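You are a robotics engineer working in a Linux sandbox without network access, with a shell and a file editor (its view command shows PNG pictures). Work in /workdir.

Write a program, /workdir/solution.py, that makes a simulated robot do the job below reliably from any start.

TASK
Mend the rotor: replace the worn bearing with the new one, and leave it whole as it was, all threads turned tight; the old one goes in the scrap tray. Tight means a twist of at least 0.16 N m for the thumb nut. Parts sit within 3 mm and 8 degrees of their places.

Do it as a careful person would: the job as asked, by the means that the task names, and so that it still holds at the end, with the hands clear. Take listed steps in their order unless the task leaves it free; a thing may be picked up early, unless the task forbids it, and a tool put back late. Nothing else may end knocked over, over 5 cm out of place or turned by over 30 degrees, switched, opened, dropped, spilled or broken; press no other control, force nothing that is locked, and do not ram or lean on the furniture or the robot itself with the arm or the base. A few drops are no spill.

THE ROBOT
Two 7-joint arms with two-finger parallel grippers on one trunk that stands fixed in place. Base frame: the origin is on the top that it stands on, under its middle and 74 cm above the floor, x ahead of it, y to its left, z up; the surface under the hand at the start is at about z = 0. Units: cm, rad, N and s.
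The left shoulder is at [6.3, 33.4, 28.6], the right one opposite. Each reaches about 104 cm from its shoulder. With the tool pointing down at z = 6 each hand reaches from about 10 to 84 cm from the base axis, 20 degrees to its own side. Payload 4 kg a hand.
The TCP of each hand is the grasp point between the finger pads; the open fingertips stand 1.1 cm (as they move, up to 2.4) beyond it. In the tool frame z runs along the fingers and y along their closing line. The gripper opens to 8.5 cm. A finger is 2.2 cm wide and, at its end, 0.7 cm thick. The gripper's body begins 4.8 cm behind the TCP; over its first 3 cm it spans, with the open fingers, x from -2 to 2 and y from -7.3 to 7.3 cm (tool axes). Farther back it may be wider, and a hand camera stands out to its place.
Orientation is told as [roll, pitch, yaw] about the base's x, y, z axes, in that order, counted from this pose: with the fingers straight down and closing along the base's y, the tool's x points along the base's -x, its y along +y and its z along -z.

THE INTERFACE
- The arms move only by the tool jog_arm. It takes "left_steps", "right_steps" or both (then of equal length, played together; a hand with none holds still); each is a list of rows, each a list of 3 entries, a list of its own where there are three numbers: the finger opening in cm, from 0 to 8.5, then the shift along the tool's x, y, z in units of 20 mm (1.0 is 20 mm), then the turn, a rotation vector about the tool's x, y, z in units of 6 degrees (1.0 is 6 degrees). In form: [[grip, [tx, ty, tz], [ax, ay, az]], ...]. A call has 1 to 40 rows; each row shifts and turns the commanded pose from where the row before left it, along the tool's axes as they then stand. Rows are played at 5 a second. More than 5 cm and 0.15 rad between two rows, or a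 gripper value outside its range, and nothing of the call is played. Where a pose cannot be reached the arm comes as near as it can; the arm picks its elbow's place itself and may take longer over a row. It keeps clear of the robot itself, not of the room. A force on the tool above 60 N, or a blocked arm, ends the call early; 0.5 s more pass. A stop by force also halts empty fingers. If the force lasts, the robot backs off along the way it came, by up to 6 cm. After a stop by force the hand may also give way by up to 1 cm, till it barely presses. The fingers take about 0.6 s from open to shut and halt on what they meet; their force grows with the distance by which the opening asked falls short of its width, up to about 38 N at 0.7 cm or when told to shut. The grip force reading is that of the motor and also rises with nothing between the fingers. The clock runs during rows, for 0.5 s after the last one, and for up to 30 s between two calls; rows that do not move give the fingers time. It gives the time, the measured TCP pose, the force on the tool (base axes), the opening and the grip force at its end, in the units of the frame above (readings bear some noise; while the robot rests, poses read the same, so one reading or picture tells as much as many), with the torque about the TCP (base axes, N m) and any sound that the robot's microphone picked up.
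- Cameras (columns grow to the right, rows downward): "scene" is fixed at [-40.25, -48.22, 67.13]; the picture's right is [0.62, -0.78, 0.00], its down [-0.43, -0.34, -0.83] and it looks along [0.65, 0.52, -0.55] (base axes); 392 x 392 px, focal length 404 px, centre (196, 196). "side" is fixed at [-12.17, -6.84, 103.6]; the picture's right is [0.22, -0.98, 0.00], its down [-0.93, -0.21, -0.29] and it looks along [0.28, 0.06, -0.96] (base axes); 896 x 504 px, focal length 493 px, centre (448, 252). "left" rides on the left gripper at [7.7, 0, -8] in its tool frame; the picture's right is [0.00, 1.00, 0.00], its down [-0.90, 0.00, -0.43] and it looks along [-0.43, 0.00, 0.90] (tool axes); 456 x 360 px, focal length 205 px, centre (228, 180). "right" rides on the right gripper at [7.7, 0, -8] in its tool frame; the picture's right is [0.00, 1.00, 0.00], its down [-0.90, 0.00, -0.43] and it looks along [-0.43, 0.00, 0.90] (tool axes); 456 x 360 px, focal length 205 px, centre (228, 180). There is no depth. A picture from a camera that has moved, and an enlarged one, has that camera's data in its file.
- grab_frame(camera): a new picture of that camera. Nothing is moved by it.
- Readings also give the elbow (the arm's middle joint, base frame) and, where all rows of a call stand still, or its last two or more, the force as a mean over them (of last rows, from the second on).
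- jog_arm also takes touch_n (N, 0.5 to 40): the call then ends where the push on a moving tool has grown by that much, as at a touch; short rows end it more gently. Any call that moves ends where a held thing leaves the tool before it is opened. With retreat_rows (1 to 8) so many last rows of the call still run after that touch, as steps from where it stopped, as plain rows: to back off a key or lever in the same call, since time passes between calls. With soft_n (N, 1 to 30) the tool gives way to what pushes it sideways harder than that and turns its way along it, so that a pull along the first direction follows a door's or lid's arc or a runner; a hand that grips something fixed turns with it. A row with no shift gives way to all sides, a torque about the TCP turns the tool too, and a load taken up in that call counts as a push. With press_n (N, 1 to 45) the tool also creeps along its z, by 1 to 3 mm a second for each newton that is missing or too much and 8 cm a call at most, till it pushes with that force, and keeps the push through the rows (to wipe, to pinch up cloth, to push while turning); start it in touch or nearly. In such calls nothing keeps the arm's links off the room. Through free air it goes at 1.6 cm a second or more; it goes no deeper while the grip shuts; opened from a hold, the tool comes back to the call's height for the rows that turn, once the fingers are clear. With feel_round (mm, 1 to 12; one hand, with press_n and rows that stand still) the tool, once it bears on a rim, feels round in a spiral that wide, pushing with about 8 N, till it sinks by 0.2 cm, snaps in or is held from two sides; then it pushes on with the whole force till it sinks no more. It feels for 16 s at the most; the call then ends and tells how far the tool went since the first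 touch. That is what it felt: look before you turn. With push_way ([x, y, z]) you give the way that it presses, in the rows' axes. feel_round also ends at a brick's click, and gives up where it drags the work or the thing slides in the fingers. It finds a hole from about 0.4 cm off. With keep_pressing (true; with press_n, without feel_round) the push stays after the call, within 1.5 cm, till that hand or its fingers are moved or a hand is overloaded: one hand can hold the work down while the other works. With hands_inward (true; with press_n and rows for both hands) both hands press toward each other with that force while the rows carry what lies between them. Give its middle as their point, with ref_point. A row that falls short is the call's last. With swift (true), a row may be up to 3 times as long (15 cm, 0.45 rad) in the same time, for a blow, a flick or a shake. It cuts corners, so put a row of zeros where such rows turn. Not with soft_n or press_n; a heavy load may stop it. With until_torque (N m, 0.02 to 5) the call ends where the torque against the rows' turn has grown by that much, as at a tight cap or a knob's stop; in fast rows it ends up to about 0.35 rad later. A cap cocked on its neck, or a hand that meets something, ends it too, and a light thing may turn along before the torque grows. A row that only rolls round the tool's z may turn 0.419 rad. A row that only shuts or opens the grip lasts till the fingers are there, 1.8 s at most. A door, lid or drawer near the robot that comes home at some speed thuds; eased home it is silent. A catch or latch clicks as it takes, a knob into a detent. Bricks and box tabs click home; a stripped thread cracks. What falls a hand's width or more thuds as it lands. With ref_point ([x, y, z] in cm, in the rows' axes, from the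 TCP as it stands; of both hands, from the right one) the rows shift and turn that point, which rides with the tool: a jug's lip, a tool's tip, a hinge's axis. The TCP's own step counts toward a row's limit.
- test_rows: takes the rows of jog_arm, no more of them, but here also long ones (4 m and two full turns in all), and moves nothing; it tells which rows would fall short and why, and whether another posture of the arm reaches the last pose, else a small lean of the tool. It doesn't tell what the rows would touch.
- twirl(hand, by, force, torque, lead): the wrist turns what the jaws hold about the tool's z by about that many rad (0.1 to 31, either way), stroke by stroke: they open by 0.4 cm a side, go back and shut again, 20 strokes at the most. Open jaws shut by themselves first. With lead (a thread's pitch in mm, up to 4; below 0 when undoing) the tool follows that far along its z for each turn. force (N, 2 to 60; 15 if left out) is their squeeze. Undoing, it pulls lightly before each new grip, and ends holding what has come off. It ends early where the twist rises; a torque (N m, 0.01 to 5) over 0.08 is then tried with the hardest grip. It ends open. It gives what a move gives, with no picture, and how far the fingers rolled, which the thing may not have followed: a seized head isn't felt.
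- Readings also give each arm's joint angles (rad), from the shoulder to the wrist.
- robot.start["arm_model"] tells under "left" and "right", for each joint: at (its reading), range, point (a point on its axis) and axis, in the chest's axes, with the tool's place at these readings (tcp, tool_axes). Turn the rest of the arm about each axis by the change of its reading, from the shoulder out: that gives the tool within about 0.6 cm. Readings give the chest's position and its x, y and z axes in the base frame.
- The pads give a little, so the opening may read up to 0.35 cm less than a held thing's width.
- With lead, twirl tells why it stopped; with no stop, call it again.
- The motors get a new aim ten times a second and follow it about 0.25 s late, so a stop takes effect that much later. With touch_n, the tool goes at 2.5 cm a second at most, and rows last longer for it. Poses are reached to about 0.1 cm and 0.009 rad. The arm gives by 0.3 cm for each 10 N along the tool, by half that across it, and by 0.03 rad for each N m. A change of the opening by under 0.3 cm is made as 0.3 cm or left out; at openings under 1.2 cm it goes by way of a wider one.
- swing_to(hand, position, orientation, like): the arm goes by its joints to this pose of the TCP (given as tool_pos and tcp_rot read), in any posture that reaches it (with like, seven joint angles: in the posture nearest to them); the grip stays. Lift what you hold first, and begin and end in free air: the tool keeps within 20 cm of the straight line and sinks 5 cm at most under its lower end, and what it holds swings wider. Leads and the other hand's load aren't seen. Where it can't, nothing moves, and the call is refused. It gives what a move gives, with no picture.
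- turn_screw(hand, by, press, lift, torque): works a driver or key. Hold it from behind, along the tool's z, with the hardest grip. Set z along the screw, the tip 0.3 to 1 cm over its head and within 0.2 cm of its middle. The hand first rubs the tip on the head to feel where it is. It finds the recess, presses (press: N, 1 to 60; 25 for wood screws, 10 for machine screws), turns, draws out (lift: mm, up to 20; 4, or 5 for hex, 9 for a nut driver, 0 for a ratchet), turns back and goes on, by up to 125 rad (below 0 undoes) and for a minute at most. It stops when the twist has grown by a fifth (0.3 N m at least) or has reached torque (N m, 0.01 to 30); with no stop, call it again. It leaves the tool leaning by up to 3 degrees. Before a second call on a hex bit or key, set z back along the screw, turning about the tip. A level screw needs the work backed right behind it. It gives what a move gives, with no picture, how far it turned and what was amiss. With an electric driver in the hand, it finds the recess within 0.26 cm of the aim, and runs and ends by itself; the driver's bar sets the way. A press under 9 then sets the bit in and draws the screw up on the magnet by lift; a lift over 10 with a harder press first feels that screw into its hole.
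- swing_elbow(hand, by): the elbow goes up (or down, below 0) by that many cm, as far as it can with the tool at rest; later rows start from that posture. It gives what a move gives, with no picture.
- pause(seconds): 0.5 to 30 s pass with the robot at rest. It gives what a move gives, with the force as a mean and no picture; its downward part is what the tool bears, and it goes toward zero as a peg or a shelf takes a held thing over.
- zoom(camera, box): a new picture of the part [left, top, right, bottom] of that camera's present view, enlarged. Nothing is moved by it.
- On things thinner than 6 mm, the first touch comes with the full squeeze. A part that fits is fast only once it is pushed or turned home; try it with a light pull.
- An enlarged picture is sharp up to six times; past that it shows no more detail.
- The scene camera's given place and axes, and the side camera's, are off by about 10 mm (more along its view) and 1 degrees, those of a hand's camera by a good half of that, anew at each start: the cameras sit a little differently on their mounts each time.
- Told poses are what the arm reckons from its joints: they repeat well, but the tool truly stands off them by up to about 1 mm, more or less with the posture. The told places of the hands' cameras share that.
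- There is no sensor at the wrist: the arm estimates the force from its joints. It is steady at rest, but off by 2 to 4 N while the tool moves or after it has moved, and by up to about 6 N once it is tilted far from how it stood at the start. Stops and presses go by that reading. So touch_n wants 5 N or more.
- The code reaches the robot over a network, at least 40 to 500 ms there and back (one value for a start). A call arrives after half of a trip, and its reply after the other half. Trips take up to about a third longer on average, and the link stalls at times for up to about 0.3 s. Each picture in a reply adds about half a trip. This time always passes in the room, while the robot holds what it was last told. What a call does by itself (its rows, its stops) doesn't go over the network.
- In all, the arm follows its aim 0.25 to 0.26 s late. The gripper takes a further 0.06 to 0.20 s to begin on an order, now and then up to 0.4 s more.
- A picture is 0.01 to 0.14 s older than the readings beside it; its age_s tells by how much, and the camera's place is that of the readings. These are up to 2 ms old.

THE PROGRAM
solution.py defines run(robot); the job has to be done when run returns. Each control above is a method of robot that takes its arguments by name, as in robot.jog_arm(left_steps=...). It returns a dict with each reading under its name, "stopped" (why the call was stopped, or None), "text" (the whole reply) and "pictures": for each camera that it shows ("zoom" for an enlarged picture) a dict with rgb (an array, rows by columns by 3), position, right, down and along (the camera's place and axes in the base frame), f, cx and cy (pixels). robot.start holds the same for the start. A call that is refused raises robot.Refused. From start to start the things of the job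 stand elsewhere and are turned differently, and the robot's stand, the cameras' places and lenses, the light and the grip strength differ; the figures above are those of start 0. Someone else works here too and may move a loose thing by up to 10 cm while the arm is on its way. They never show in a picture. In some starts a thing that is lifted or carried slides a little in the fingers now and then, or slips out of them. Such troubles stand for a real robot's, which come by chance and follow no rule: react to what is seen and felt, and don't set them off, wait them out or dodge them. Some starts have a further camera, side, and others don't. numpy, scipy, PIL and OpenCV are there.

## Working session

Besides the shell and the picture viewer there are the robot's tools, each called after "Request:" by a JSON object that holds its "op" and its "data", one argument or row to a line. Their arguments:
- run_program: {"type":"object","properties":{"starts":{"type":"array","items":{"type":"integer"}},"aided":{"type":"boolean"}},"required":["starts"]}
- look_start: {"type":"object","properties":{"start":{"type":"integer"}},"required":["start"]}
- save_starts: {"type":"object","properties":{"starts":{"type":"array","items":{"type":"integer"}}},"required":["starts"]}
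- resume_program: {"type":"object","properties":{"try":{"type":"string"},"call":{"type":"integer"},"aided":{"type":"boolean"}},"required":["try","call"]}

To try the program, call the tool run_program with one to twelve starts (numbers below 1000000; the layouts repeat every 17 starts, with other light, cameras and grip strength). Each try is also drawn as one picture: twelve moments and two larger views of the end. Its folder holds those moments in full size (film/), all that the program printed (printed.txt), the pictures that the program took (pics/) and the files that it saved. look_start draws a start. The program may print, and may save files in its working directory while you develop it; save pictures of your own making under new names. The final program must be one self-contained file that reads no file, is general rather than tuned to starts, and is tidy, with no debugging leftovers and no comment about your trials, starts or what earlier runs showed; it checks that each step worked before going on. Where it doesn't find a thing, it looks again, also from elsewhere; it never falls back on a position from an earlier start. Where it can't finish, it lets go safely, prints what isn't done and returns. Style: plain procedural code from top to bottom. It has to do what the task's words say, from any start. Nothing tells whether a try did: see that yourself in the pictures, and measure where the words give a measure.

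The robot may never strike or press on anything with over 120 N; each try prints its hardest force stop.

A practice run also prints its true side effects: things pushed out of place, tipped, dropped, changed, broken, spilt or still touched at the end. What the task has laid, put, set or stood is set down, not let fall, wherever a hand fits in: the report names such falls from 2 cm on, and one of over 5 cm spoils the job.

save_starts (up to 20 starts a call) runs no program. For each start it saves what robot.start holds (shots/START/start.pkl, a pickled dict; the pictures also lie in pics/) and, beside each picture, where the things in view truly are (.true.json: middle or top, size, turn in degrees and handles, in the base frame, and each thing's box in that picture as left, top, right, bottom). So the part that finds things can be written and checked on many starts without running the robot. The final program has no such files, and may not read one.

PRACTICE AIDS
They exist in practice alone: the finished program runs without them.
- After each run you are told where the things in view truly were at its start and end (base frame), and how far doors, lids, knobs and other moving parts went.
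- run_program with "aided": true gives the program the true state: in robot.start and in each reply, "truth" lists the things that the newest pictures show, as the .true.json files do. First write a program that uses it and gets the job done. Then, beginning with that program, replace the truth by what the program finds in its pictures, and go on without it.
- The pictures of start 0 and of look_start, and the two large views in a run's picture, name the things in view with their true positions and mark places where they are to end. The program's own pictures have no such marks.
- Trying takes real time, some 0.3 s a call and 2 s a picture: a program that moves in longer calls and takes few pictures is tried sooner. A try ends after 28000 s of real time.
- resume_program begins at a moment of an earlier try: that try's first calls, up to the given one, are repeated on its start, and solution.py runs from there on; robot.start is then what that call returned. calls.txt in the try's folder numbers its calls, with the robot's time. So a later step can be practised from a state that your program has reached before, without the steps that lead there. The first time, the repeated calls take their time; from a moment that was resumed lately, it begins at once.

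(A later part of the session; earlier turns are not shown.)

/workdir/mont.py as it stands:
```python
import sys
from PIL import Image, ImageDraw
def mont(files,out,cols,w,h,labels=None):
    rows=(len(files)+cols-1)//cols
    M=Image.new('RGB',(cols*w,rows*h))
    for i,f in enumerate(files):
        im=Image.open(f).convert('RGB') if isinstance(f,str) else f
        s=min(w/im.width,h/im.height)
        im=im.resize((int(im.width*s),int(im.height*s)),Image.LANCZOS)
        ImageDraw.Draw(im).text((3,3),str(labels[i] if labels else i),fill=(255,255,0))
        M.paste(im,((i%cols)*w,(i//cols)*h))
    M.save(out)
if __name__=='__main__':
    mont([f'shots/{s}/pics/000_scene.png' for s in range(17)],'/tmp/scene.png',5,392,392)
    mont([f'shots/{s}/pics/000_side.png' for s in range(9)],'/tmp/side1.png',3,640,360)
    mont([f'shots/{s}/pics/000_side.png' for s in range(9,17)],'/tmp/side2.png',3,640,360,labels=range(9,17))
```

View /tmp/scene.png

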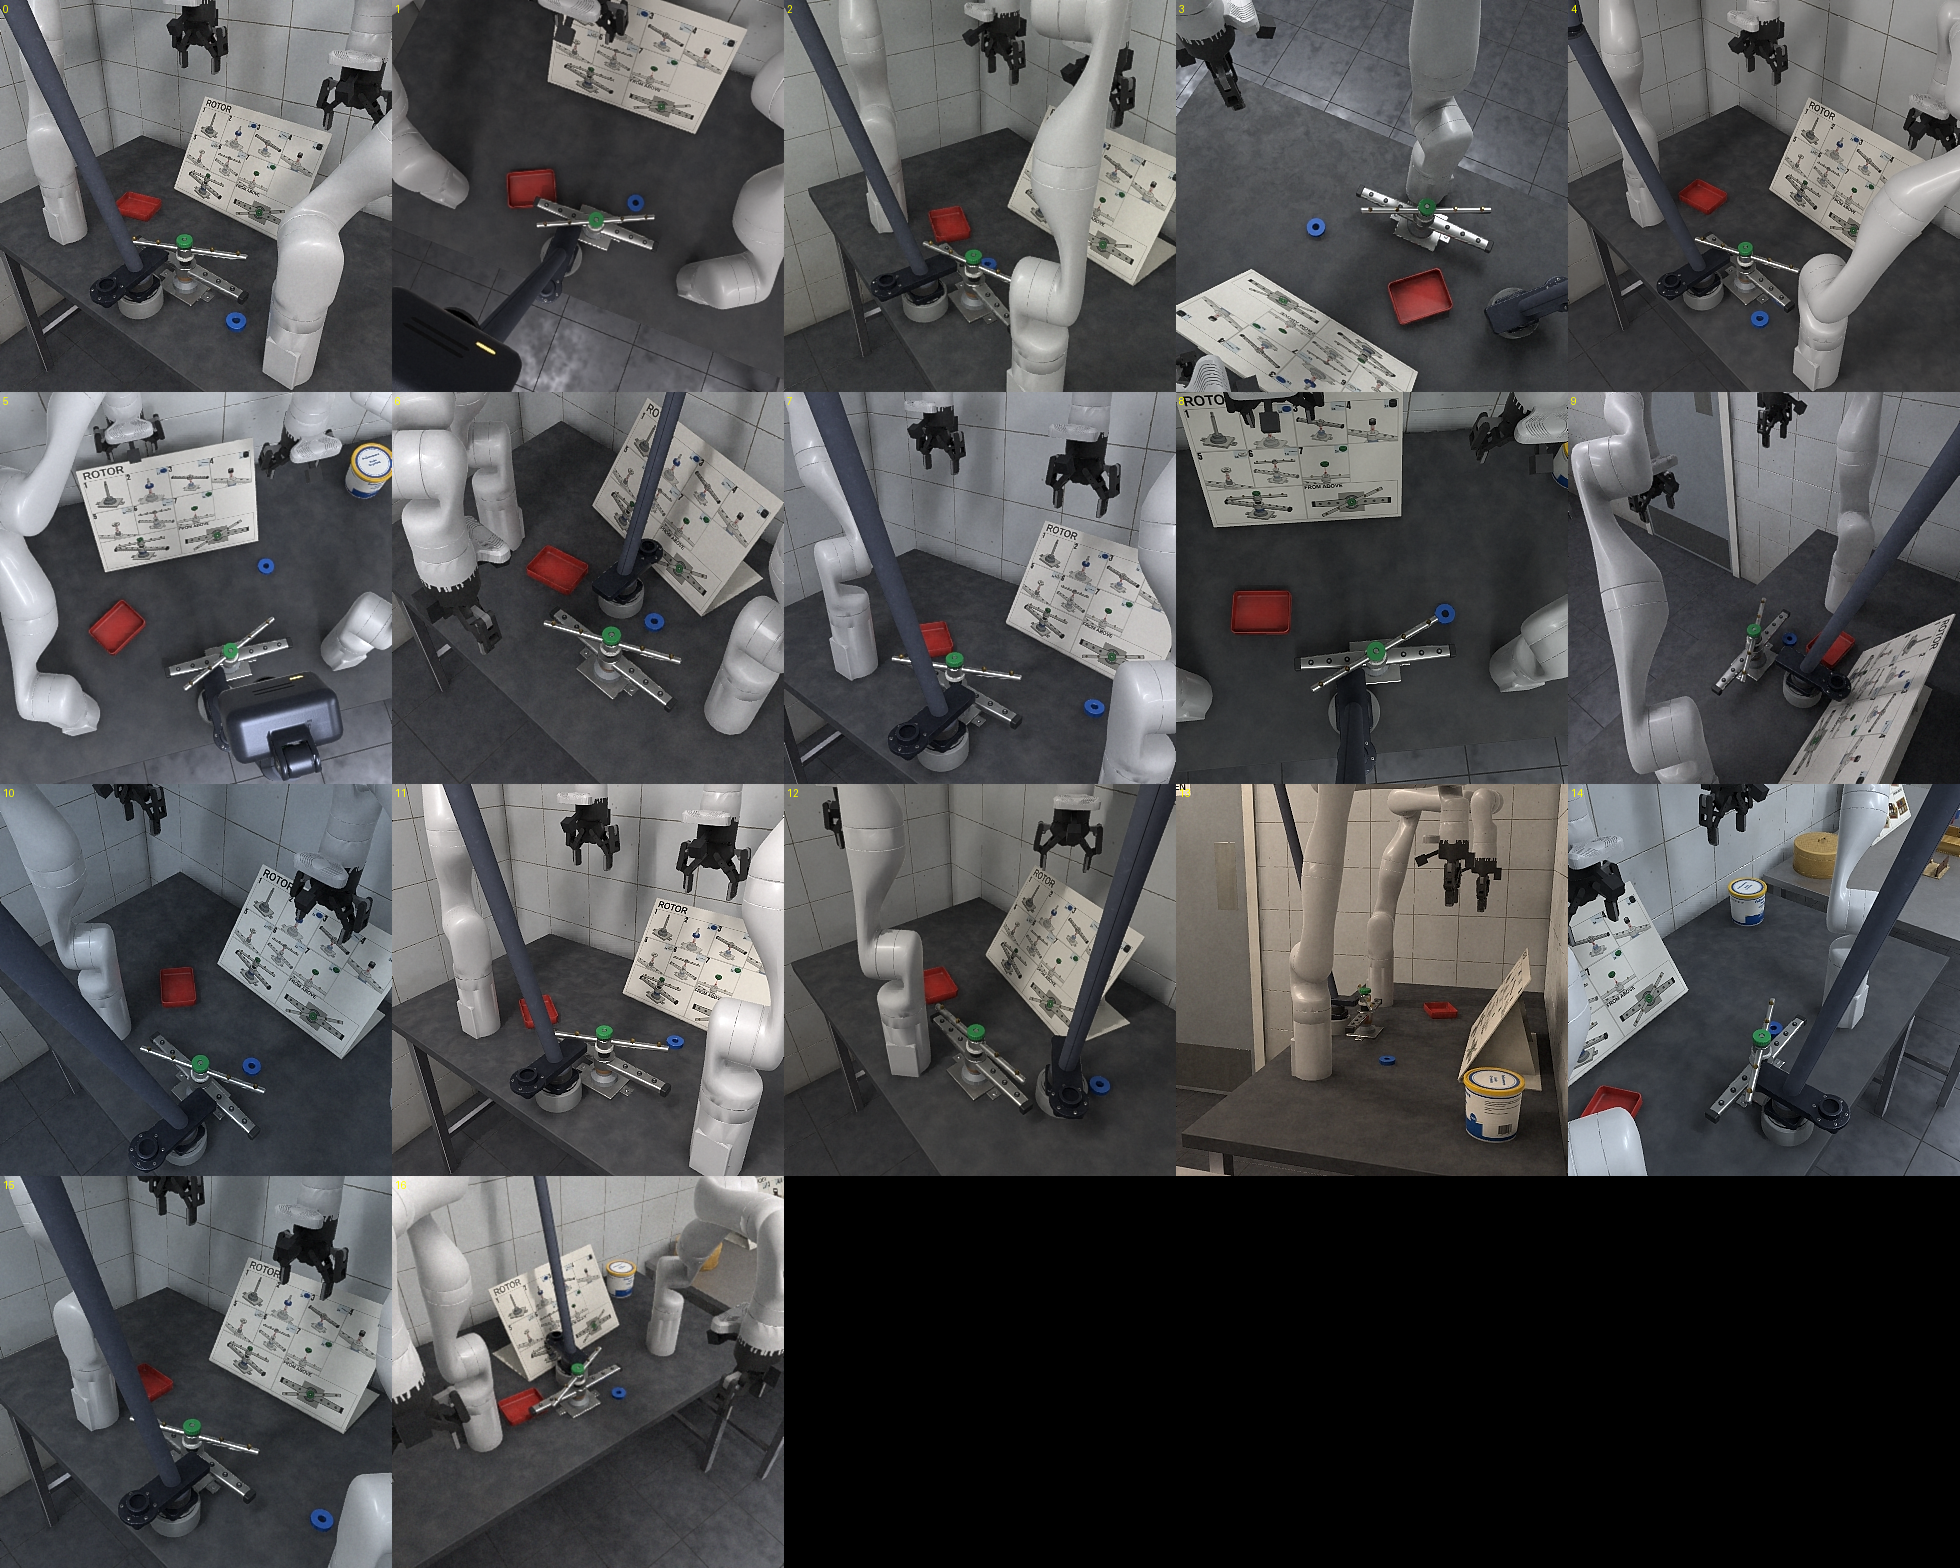

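View /tmp/side1.png

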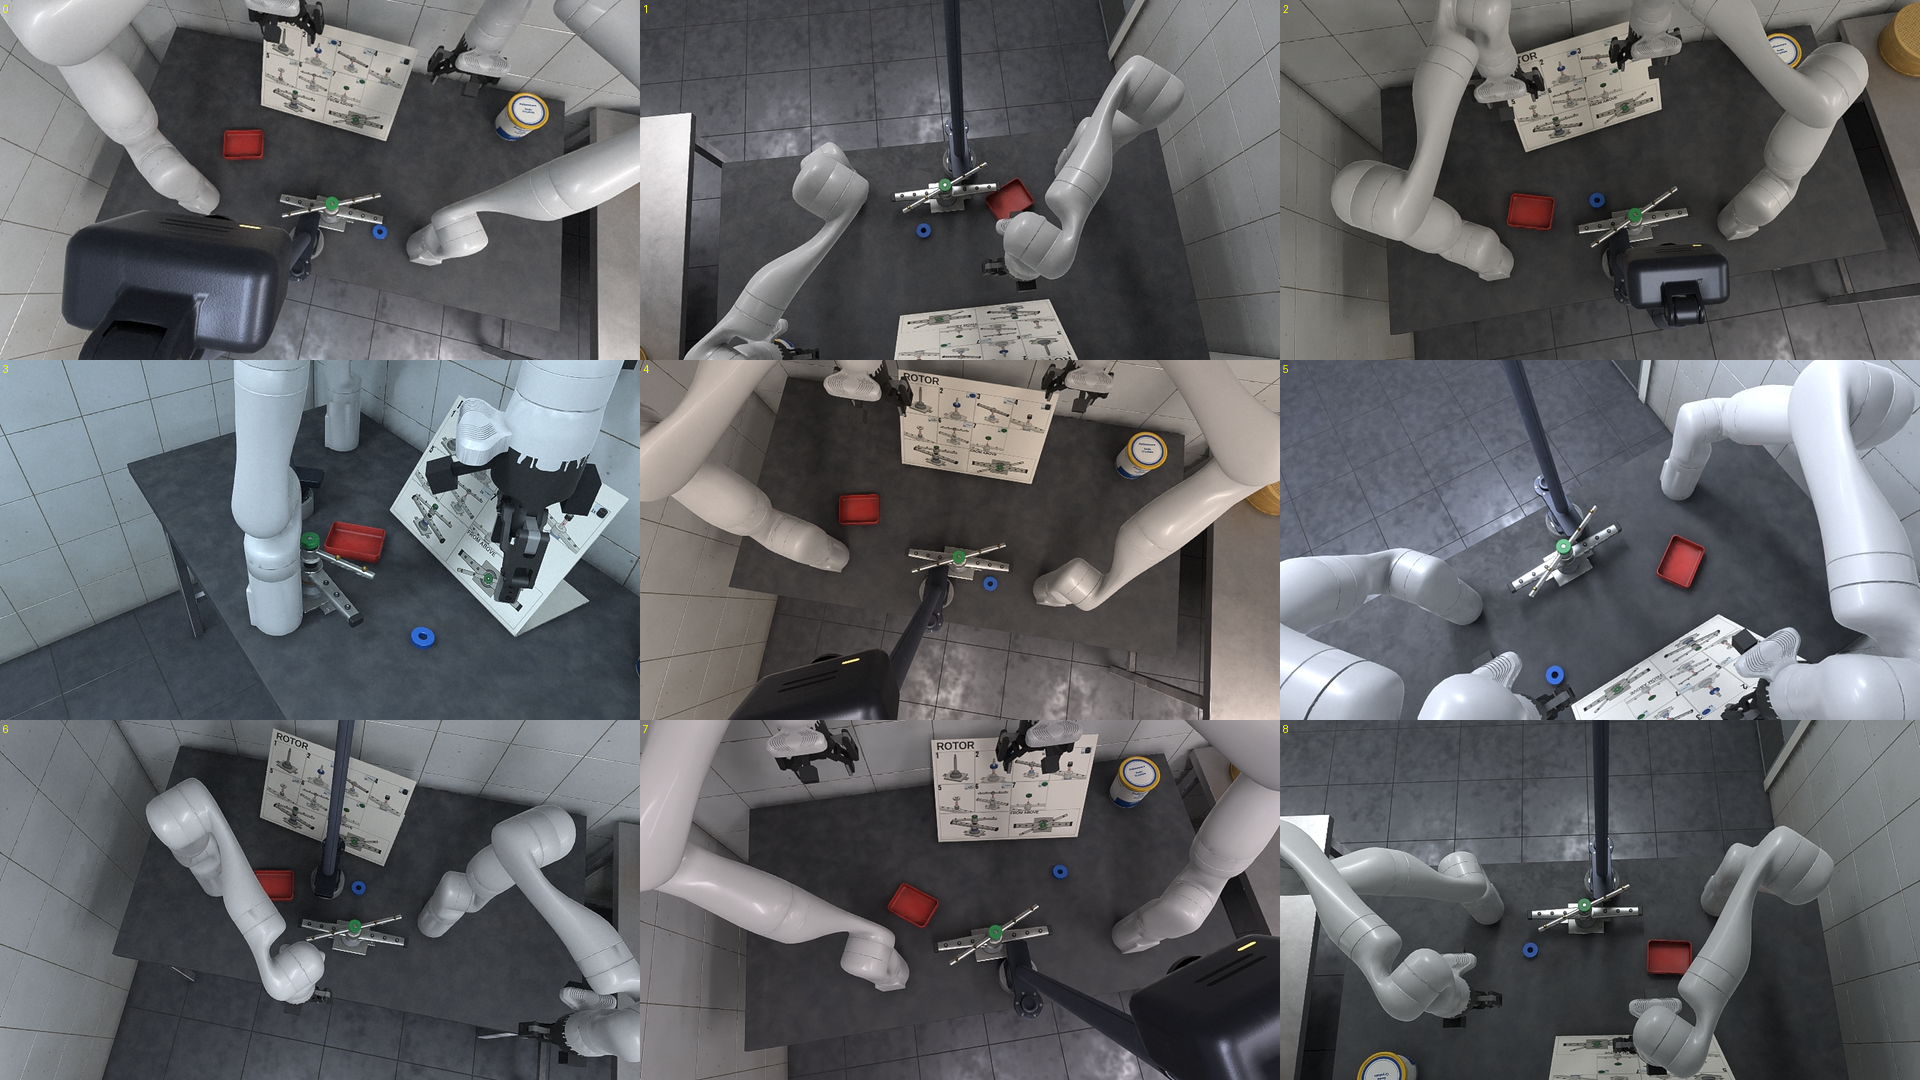

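View /tmp/side2.png

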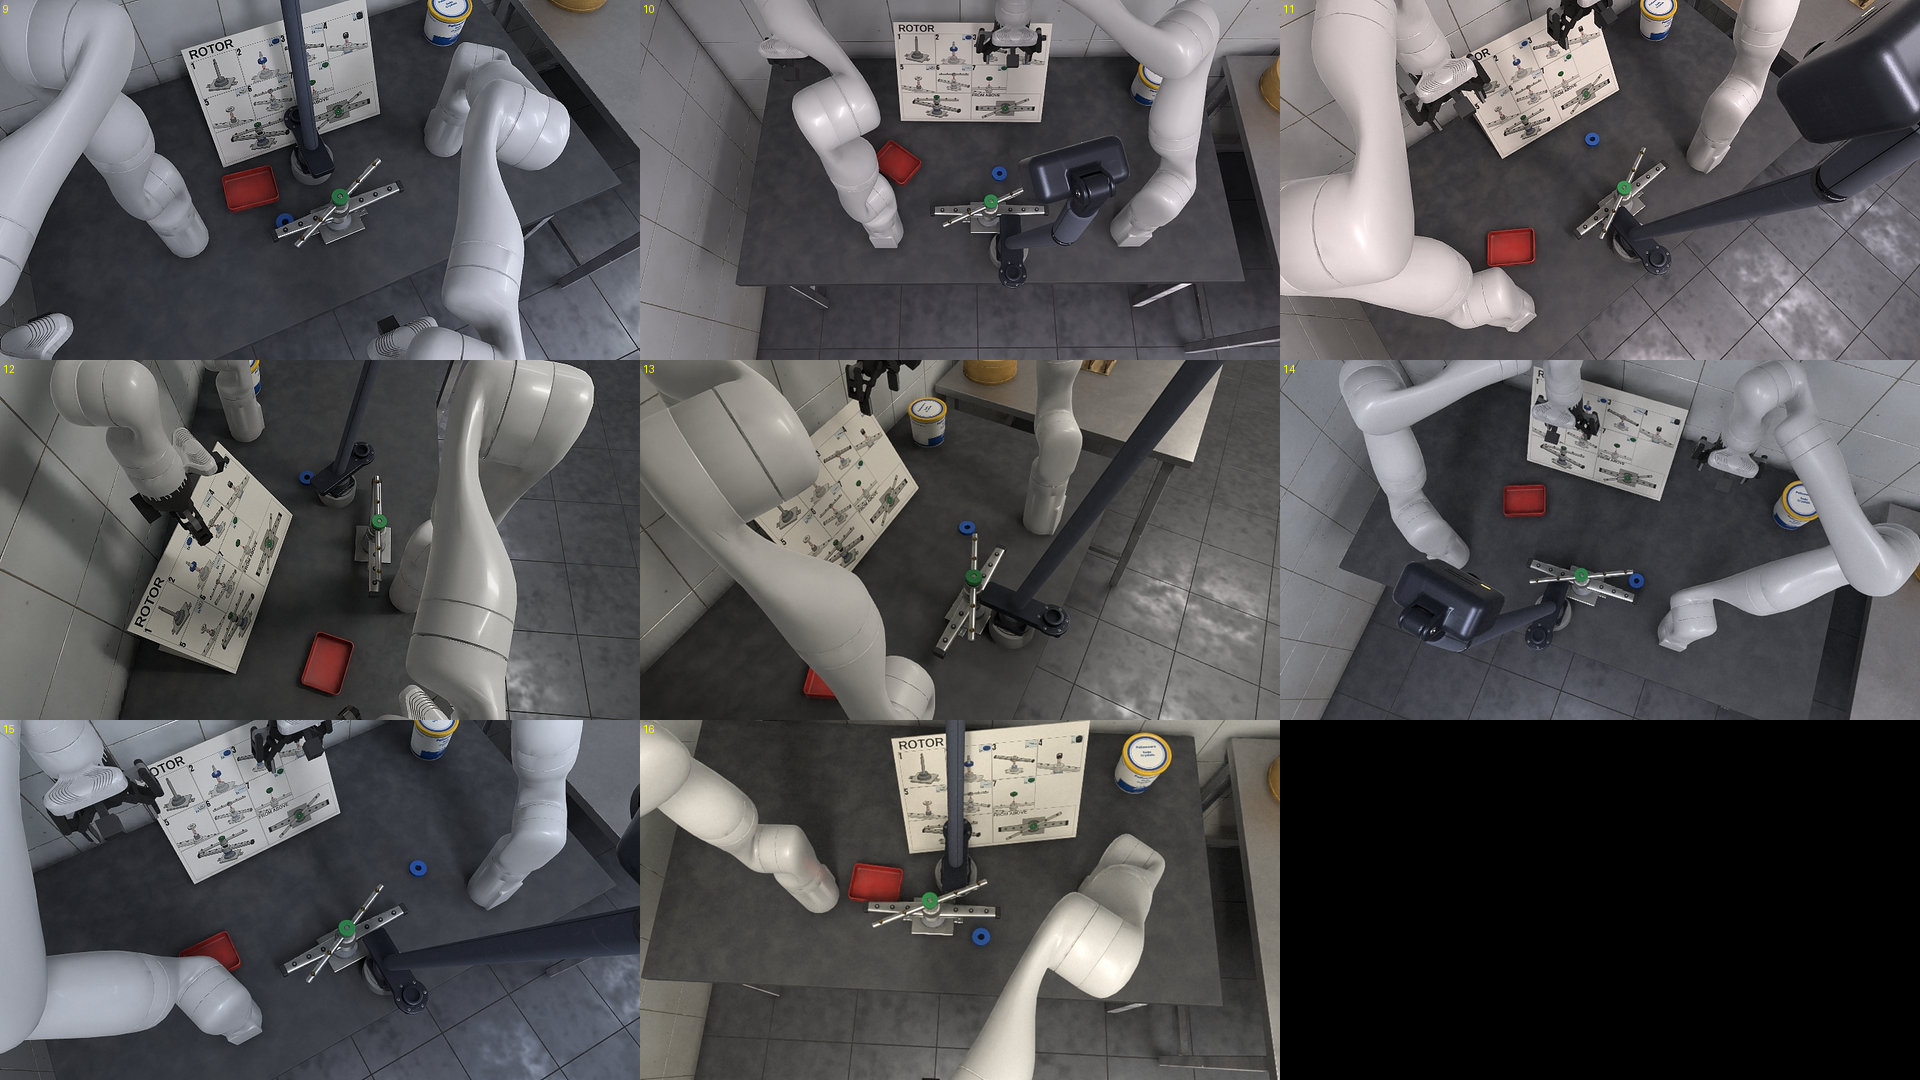

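```bash
cd /workdir; cat > solution.py <<'E'
import numpy as np, os, sys, time
def run(robot):
    print(os.getcwd(), sys.version)
    r=robot.zoom(camera='side',box=[360,20,590,200]); print(r['text']); print({k:(v if k!='rgb' else v.shape) for k,v in r['pictures']['zoom'].items()})
    r=robot.zoom(camera='side',box=[360,30,460,130])
    r=robot.zoom(camera='side',box=[450,40,590,140])
    r=robot.zoom(camera='side',box=[360,90,460,170])
    r=robot.zoom(camera='side',box=[450,110,560,200])
    r=robot.zoom(camera='scene',box=[125,220,260,330]); print({k:(v if k!='rgb' else v.shape) for k,v in r['pictures']['zoom'].items()})
    r=robot.zoom(camera='scene',box=[155,225,225,310]); print({k:(v if k!='rgb' else v.shape) for k,v in r['pictures']['zoom'].items()})
    r=robot.zoom(camera='left',box=[20,110,320,285]); print({k:(v if k!='rgb' else v.shape) for k,v in r['pictures']['zoom'].items()})
    r=robot.test_rows(right_steps=[[8.5,[14,10,5],[0,0,0]],[8.5,[0,0,5],[0,0,0]]]); print(r)
    r=robot.test_rows(right_steps=[[8.5,[0,0,0],[0,0,15]],[8.5,[10,14,5],[0,0,0]],[8.5,[0,0,5],[0,0,0]]]); print(r)
    r=robot.jog_arm(right_steps=[[8.5,[1,0,0],[0,0,1]]]*3); print({k:v for k,v in r.items() if k!='pictures'}); print(r['pictures'].keys())
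    r=robot.grab_frame(camera='right'); print({k:v for k,v in r.items() if k!='pictures'}); print(r['pictures'].keys())
    r=robot.pause(seconds=0.5); print({k:v for k,v in r.items() if k!='pictures'}); print(r['pictures'].keys())
E
```

```text
(no output)
```

Request:
{"op": "run_program", "data": {
  "starts": [0],
  "aided": true
}}

```text
start 0: the program ran to its end; ended at 9 s after 13 calls; force stops 0; side effects: none; picture: runs/002_start0/film.png
truly, at the start (base frame, cm): new bearing middle [7.6, -20.1, 0.6], turned -156.0 degrees; wash arm middle [9.8, -5.0, 6.0], turned -90.0 degrees; spacer middle [9.8, -5.0, 8.3], turned -90.0 degrees; slide ring middle [9.8, -5.0, 9.7], turned -90.0 degrees; rinse arm middle [9.8, -5.0, 11.3], turned -65.0 degrees; thumb nut middle [9.8, -5.0, 13.1], turned -90.0 degrees; worn bearing middle [9.8, -5.0, 4.1], turned -90.0 degrees; scrap tray top [24.9, 25.9, 0.4], turned -76.0 degrees; leaflet middle [47.8, 3.0, 13.3], turned -95.0 degrees; lid middle [50.3, -55.0, 10.6], turned -84.0 degrees; soda crystals tub middle [50.3, -55.0, 5.4], turned -84.0 degrees
truly, at the end (base frame, cm): new bearing middle [7.6, -20.1, 0.6], turned -156.0 degrees; wash arm middle [9.8, -5.0, 6.0], turned -90.0 degrees; spacer middle [9.8, -5.0, 8.3], turned -90.0 degrees; slide ring middle [9.8, -5.0, 9.7], turned -90.0 degrees; rinse arm middle [9.8, -5.0, 11.3], turned -65.0 degrees; thumb nut middle [9.8, -5.0, 13.1], turned -90.0 degrees; worn bearing middle [9.8, -5.0, 4.1], turned -90.0 degrees; scrap tray top [24.9, 25.9, 0.4], turned -76.0 degrees; leaflet middle [47.8, 3.0, 13.3], turned -95.0 degrees; lid middle [50.3, -55.0, 10.6], turned -84.0 degrees
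65]\nright_tcp_rot: [-0.004, -0.002, -0.314]\nright_contact_force: [1.3, -0.9, -0.8]\nright_mean force: [1.22, -0.67, -0.85]\nright_moment: [0.07, 0.32, 0.2]\nright_width: 8.52\nright_grasp_force: 0.1\nright_joint angles: [1.847, -0.447, 1.054, 1.852, 0.387, 1.529, 1.97]\nright_elbow: [11.6, -49.81, 66.78]\nchest position: [0.0, 0.01, 28.58]\nchest axes: [[1.0, 0.0, 0.0], [0.0, 1.0, 0.0], [0.0, 0.0, 1.0]]', 'clock': 9.0, 'left_tool_pos': [36.01, 10.82, 41.94], 'left_tcp_rot': [0.0, 0.0, 0.0], 'left_contact_force': [0.1, 0.0, 0.0], 'left_mean force': [0.07, 0.0, -0.03], 'left_moment': [0.0, 0.02, 0.0], 'left_width': 8.52, 'left_grasp_force': 0.0, 'left_joint angles': [0.59, 0.145, -0.052, 1.342, 0.009, 1.655, 2.499], 'left_elbow': [11.29, 30.09, 70.21], 'right_tool_pos': [31.77, -25.78, 34.65], 'right_tcp_rot': [-0.004, -0.002, -0.314], 'right_contact_force': [1.3, -0.9, -0.8], 'right_mean force': [1.22, -0.67, -0.85], 'right_moment': [0.07, 0.32, 0.2], 'right_width': 8.52, 'right_grasp_force': 0.1, 'right_joint angles': [1.847, -0.447, 1.054, 1.852, 0.387, 1.529, 1.97], 'right_elbow': [11.6, -49.81, 66.78], 'chest position': [0.0, 0.01, 28.58], 'chest axes': [[1.0, 0.0, 0.0], [0.0, 1.0, 0.0], [0.0, 0.0, 1.0]], 'truth': [{'name': 'new bearing', 'centre': [7.6, -20.1, 0.6], 'size': [4.2, 4.2, 1.2], 'yaw': -156.0, 'tilt': 0, 'foot_top_z': [0.0, 1.2]}, {'name': 'wash arm', 'centre': [9.8, -5.0, 6.0], 'size': [31.6, 4.8, 2.6], 'yaw': -90.0, 'tilt': 0, 'foot_top_z': [4.7, 7.3]}, {'name': 'spacer', 'centre': [9.8, -5.0, 8.3], 'size': [2.7, 2.7, 2.0], 'yaw': -90.0, 'tilt': 0, 'foot_top_z': [7.3, 9.3]}, {'name': 'slide ring', 'centre': [9.8, -5.0, 9.7], 'size': [4.0, 4.0, 0.8], 'yaw': -90.0, 'tilt': 0, 'foot_top_z': [9.3, 10.1]}, {'name': 'rinse arm', 'centre': [9.8, -5.0, 11.3],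 'size': [27.0, 3.4, 2.5], 'yaw': -65.0, 'tilt': 0, 'foot_top_z': [10.1, 12.6]}, {'name': 'thumb nut', 'centre': [9.8, -5.0, 13.1], 'size': [3.4, 3.4, 1.7], 'yaw': -90.0, 'tilt': 0, 'foot_top_z': [12.2, 13.9]}, {'name': 'worn bearing', 'centre': [9.8, -5.0, 4.1], 'size': [4.2, 4.2, 1.2], 'yaw': -90.0, 'tilt': 0, 'foot_top_z': [3.5, 4.7]}, {'name': 'scrap tray', 'top': [24.9, 25.9, 0.4], 'size': [11.4, 8.4], 'yaw': -76.0}, {'name': 'leaflet', 'centre': [47.8, 3.0, 13.3], 'size': [42.0, 19.3, 26.5], 'yaw': -95.0, 'tilt': 0, 'foot_top_z': [0.0, 26.5]}, {'name': 'lid', 'centre': [50.3, -55.0, 10.6], 'size': [11.8, 11.8, 1.0], 'yaw': -84.0, 'tilt': 0, 'foot_top_z': [10.2, 11.1]}]}
dict_keys([])
```

```bash
cd /workdir; ls -R runs/002_start0; cat runs/002_start0/calls.txt; cut -c1-1500 runs/002_start0/printed.txt
```

```text
runs/002_start0:
calls.txt
film
film.png
pics
printed.txt
solution.py

runs/002_start0/film:
00_0s.png
01_0s.png
02_0s.png
03_5s.png
04_5s.png
05_5s.png
06_5s.png
07_5s.png
08_5s.png
09_9s.png
10_9s.png
11_9s.png

runs/002_start0/pics:
000_left.json
000_left.png
000_right.json
000_right.png
000_scene.json
000_scene.png
000_side.json
000_side.png
001_zoom.json
001_zoom.png
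002_zoom.json
002_zoom.png
003_zoom.json
003_zoom.png
004_zoom.json
004_zoom.png
005_zoom.json
005_zoom.png
006_zoom.json
006_zoom.png
007_zoom.json
007_zoom.png
008_zoom.json
008_zoom.png
013_right.json
013_right.png
1 0.3 s zoom
2 0.9 s zoom
3 1.4 s zoom
4 2.0 s zoom
5 2.6 s zoom
6 3.2 s zoom
7 3.8 s zoom
8 4.4 s zoom
9 5.0 s test_rows
10 5.4 s test_rows
11 7.1 s jog_arm
12 7.5 s grab_frame
13 9.0 s pause
/workdir/runs/002_start0 3.13.15 (main, Aug  5 2026, 12:25:43) [GCC 15.3.0]
2.80 times; it has an f, cx and cy of its own
{'position': array([-12.17,  -6.84, 103.6 ]), 'right': array([ 0.2159, -0.9764,  0.    ]), 'down': array([-0.9343, -0.2066, -0.2904]), 'along': array([ 0.2836,  0.0627, -0.9569]), 'f': 1381.0, 'cx': 372.4, 'cy': 649.6, 'age_s': 0.034, 'rgb': (504, 896, 3)}
{'position': array([-40.25, -48.22,  67.13]), 'right': array([ 0.6221, -0.7829,  0.    ]), 'down': array([-0.4315, -0.3429, -0.8344]), 'along': array([ 0.6532,  0.5191, -0.5512]), 'f': 1174.5, 'cx': 206.2, 'cy': -33.4, 'age_s': 0.05, 'rgb': (392, 392, 3)}
{'position': array([-40.25, -48.22,  67.13]), 'right': array([ 0.6221, -0.7829,  0.    ]), 'down': array([-0.4315, -0.3429, -0.8344]), 'along': array([ 0.6532,  0.5191, -0.5512]), 'f': 1865.4, 'cx': 223.7, 'cy': -133.7, 'age_s': 0.031, 'rgb': (392, 392, 3)}
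{'position': array([28.25, 10.8 , 49.93]), 'right': array([0.0011, 1.    , 0.0015]), 'down': array([ 0.9018, -0.0016,  0.4321]), 'along': array([ 4.321e-01,  9.000e-04, -9.018e-01]), 'f': 311.1, 'cx': 316.2, 'cy': 153.4, 'age_s': 0.032, 'rgb': (360, 456, 3)}
{'stopped': None, 'text': 'every row is in reach', 'every row is in reach': '', 'truth': [{'name': 'new bearing', 'centre': [7.6, -20.1, 0.6], 'size': [4.2, 4.2, 1.2], 'yaw': -156.0, 'tilt': 0, 'foot_top_z': [0.0, 1.2]}, {'name': 'wash arm', 'centre': [9.8, -5.0, 6.0], 'size': [31.6, 4.8, 2.6], 'yaw': -90.0, 'tilt': 0, 'foot_top_z': [4.7, 7.3]}, {'name': 'spacer', 'centre': [9.8, -5.0, 8.3], 'size': [2.7, 2.7, 2.0], 'yaw': -90.0, 'tilt': 0, 'foot_top_z': [7.3, 9.3]}, {'name': 'slide ring', 'centre': [9.8, -5.0, 9.7], 'size': [4.0, 4.0, 0.8], 'yaw': -90.0, 'tilt': 0, 'foot_top_z': [9.3, 10.1]}, {'name': 'rinse arm', 'centre': [9.8, -5.0, 11.3], 'size': [27.0, 3.4, 2.5], 'yaw': -65.0, 'tilt': 0, 'foot_top_z': [10.1, 12.6]}, {'name': 'thumb nut', 'centre': [9.8, -5.0, 13.1], 'size': [3.4, 3.4, 1.7], 'yaw': -90.0, 'tilt': 0, 'foot_top_z': [12.2, 13.9]}, {'name': 'worn bearing', 'centre': [9.8, -5.0, 4.1], 'size': [4.2, 4.2, 1.2], 'yaw': -90.0, 'tilt': 0, 'foot_top_z': [3.5, 4.7]}, {'name': 'scrap tray', 'top': [24.9, 25.9, 0.4], 'size': [11.4, 8.4], 'yaw': -76.0}, {'name': 'leaflet', 'centre': [47.8, 3.0, 13.3], 'size': [42.0, 19.3, 26.5], 'yaw': -95.0, 'tilt': 0, 'foot_top_z': [0.0, 26.5]}, {'name': 'lid', 'centre': [50.3, -55.0, 10.6], 'size': [11.8, 11.8, 1.0], 'yaw': -84.0, 'tilt': 0, 'foot_top_z': [10.2, 11.1]}, {'name': 'soda crystals tub', 'centre': [50.3, -55.0, 5.4], 'size': [11.0, 11.0, 10.7], 'yaw': -84.0, 'tilt': 0, 'foot_top_z': [0.0, 10.7]}], 'pictures': {}}
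{'stopped': None, 'text': 'right hand would fall short: row 2, 3 (row 2: joint 1 at its end (1 is at the shoulder); short by 6.7 cm and 0.0 rad; another posture of the arm reaches the last pose)', 'right hand would fall short': 'row 2, 3 (row 2: joint 1 at its end (1 is at the shoulder); short by 6.7 cm and 0.0 rad; another posture of the arm reaches the last pose)', 'truth': [{'name': 'new bearing', 'centre': [7.6, -20.1, 0.6], 'size': [4.2, 4.2, 1.2], 'yaw': -156.0, 'tilt': 0, 'foot_top_z': [0.0, 1.2]}, {'name': 'wash arm', 'centre': [9.8, -5.0, 6.0], 'size': [31.6, 4.8, 2.6], 'yaw': -90.0, 'tilt': 0, 'foot_top_z': [4.7, 7.3]}, {'name': 'spacer', 'centre': [9.8, -5.0, 8.3], 'size': [2.7, 2.7, 2.0], 'yaw': -90.0, 'tilt': 0, 'foot_top_z': [7.3, 9.3]}, {'name': 'slide ring', 'centre': [9.8, -5.0, 9.7], 'size': [4.0, 4.0, 0.8], 'yaw': -90.0, 'tilt': 0, 'foot_top_z': [9.3, 10.1]}, {'name': 'rinse arm', 'centre': [9.8, -5.0, 11.3], 'size': [27.0, 3.4, 2.5], 'yaw': -65.0, 'tilt': 0, 'foot_top_z': [10.1, 12.6]}, {'name': 'thumb nut', 'centre': [9.8, -5.0, 13.1], 'size': [3.4, 3.4, 1.7], 'yaw': -90.0, 'tilt': 0, 'foot_top_z': [12.2, 13.9]}, {'name': 'worn bearing', 'centre': [9.8, -5.0, 4.1], 'size': [4.2, 4.2, 1.2], 'yaw': -90.0, 'tilt': 0, 'foot_top_z': [3.5, 4.7]}, {'name': 'scrap tray', 'top': [24.9, 25.9, 0.4], 'size': [11.4, 8.4], 'yaw': -76.0}, {'name': 'leaflet', 'centre': [47.8, 3.0, 13.3], 'size': [42.0, 19.3, 26.5], 'yaw': -95.0, 'tilt': 0, 'foot_top_z': [0.0, 26.5]}, {'n
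{'stopped': None, 'text': "clock: 7.1\nleft_tool_pos: [36.01, 10.82, 41.94]\nleft_tcp_rot: [0.0, 0.0, 0.0]\nleft_contact_force: [0.0, -0.1, 0.2]\nleft_moment: [0.02, 0.01, 0.0]\nleft_width: 8.52\nleft_grasp_force: 0.0\nleft_joint angles: [0.59, 0.145, -0.052, 1.342, 0.009, 1.656, 2.499]\nleft_elbow: [11.29, 30.09, 70.21]\nright_tool_pos: [31.77, -25.81, 34.65]\nright_tcp_rot: [0.002, -0.002, -0.316]\nright_contact_force: [1.6, -0.2, -0.1]\nright_moment: [-0.09, 0.29, 0.15]\nright_width: 8.52\nright_grasp_force: 0.1\nright_joint angles: [1.841, -0.45, 1.049, 1.854, 0.389, 1.527, 1.969]\nright_elbow: [11.61, -49.91, 66.71]\nright joints allow a turn about the tool's z of: [5.585, -1.92]\nchest position: [0.0, 0.01, 28.58]\nchest axes: [[1.0, 0.0, 0.0], [0.0, 1.0, 0.0], [0.0, 0.0, 1.0]]", 'clock': 7.1, 'left_tool_pos': [36.01, 10.82, 41.94], 'left_tcp_rot': [0.0, 0.0, 0.0], 'left_contact_force': [0.0, -0.1, 0.2], 'left_moment': [0.02, 0.01, 0.0], 'left_width': 8.52, 'left_grasp_force': 0.0, 'left_joint angles': [0.59, 0.145, -0.052, 1.342, 0.009, 1.656, 2.499], 'left_elbow': [11.29, 30.09, 70.21], 'right_tool_pos': [31.77, -25.81, 34.65], 'right_tcp_rot': [0.002, -0.002, -0.316], 'right_contact_force': [1.6, -0.2, -0.1], 'right_moment': [-0.09, 0.29, 0.15], 'right_width': 8.52, 'right_grasp_force': 0.1, 'right_joint angles': [1.841, -0.45, 1.049, 1.854, 0.389, 1.527, 1.969], 'right_elbow': [11.61, -49.91, 66.71], "right joints allow a turn about the tool's z of": [5.585, -1.92],
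dict_keys([])
{'stopped': None, 'text': 'taken', 'taken': '', 'truth': [{'name': 'new bearing', 'centre': [7.6, -20.1, 0.6], 'size': [4.2, 4.2, 1.2], 'yaw': -156.0, 'tilt': 0, 'foot_top_z': [0.0, 1.2]}, {'name': 'wash arm', 'centre': [9.8, -5.0, 6.0], 'size': [31.6, 4.8, 2.6], 'yaw': -90.0, 'tilt': 0, 'foot_top_z': [4.7, 7.3]}, {'name': 'spacer', 'centre': [9.8, -5.0, 8.3], 'size': [2.7, 2.7, 2.0], 'yaw': -90.0, 'tilt': 0, 'foot_top_z': [7.3, 9.3]}, {'name': 'slide ring', 'centre': [9.8, -5.0, 9.7], 'size': [4.0, 4.0, 0.8], 'yaw': -90.0, 'tilt': 0, 'foot_top_z': [9.3, 10.1]}, {'name': 'rinse arm', 'centre': [9.8, -5.0, 11.3], 'size': [27.0, 3.4, 2.5], 'yaw': -65.0, 'tilt': 0, 'foot_top_z': [10.1, 12.6]}, {'name': 'thumb nut', 'centre': [9.8, -5.0, 13.1], 'size': [3.4, 3.4, 1.7], 'yaw': -90.0, 'tilt': 0, 'foot_top_z': [12.2, 13.9]}, {'name': 'worn bearing', 'centre': [9.8, -5.0, 4.1], 'size': [4.2, 4.2, 1.2], 'yaw': -90.0, 'tilt': 0, 'foot_top_z': [3.5, 4.7]}, {'name': 'scrap tray', 'top': [24.9, 25.9, 0.4], 'size': [11.4, 8.4], 'yaw': -76.0}, {'name': 'leaflet', 'centre': [47.8, 3.0, 13.3], 'size': [42.0, 19.3, 26.5], 'yaw': -95.0, 'tilt': 0, 'foot_top_z': [0.0, 26.5]}, {'name': 'lid', 'centre': [50.3, -55.0, 10.6], 'size': [11.8, 11.8, 1.0], 'yaw': -84.0, 'tilt': 0, 'foot_top_z': [10.2, 11.1]}]}
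dict_keys(['right'])
{'stopped': None, 'text': 'clock: 9.0\nleft_tool_pos: [36.01, 10.82, 41.94]\nleft_tcp_rot: [0.0, 0.0, 0.0]\nleft_contact_force: [0.1, 0.0, 0.0]\nleft_mean force: [0.07, 0.0, -0.03]\nleft_moment: [0.0, 0.02, 0.0]\nleft_width: 8.52\nleft_grasp_force: 0.0\nleft_joint angles: [0.59, 0.145, -0.052, 1.342, 0.009, 1.655, 2.499]\nleft_elbow: [11.29, 30.09, 70.21]\nright_tool_pos: [31.77, -25.78, 34.65]\nright_tcp_rot: [-0.004, -0.002, -0.314]\nright_contact_force: [1.3, -0.9, -0.8]\nright_mean force: [1.22, -0.67, -0.85]\nright_moment: [0.07, 0.32, 0.2]\nright_width: 8.52\nright_grasp_force: 0.1\nright_joint angles: [1.847, -0.447, 1.054, 1.852, 0.387, 1.529, 1.97]\nright_elbow: [11.6, -49.81, 66.78]\nchest position: [0.0, 0.01, 28.58]\nchest axes: [[1.0, 0.0, 0.0], [0.0, 1.0, 0.0], [0.0, 0.0, 1.0]]', 'clock': 9.0, 'left_tool_pos': [36.01, 10.82, 41.94], 'left_tcp_rot': [0.0, 0.0, 0.0], 'left_contact_force': [0.1, 0.0, 0.0], 'left_mean force': [0.07, 0.0, -0.03], 'left_moment': [0.0, 0.02, 0.0], 'left_width': 8.52, 'left_grasp_force': 0.0, 'left_joint angles': [0.59, 0.145, -0.052, 1.342, 0.009, 1.655, 2.499], 'left_elbow': [11.29, 30.09, 70.21], 'right_tool_pos': [31.77, -25.78, 34.65], 'right_tcp_rot': [-0.004, -0.002, -0.314], 'right_contact_force': [1.3, -0.9, -0.8], 'right_mean force': [1.22, -0.67, -0.85], 'right_moment': [0.07, 0.32, 0.2], 'right_width': 8.52, 'right_grasp_force': 0.1, 'right_joint angles': [1.847, -0.447, 1.054, 1.852, 0.387, 1.529, 1.97], 'right_elbow': [11.
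dict_keys([])
```

```bash
cd /workdir; python3 -c "
from mont import mont
mont([f'runs/002_start0/pics/00{i}_zoom.png' for i in (1,2,3,4,5,8)],'/tmp/a.png',2,896,504)
mont([f'runs/002_start0/pics/00{i}_zoom.png' for i in (6,7)],'/tmp/b.png',2,784,784)
"
```

```text
(no output)
```

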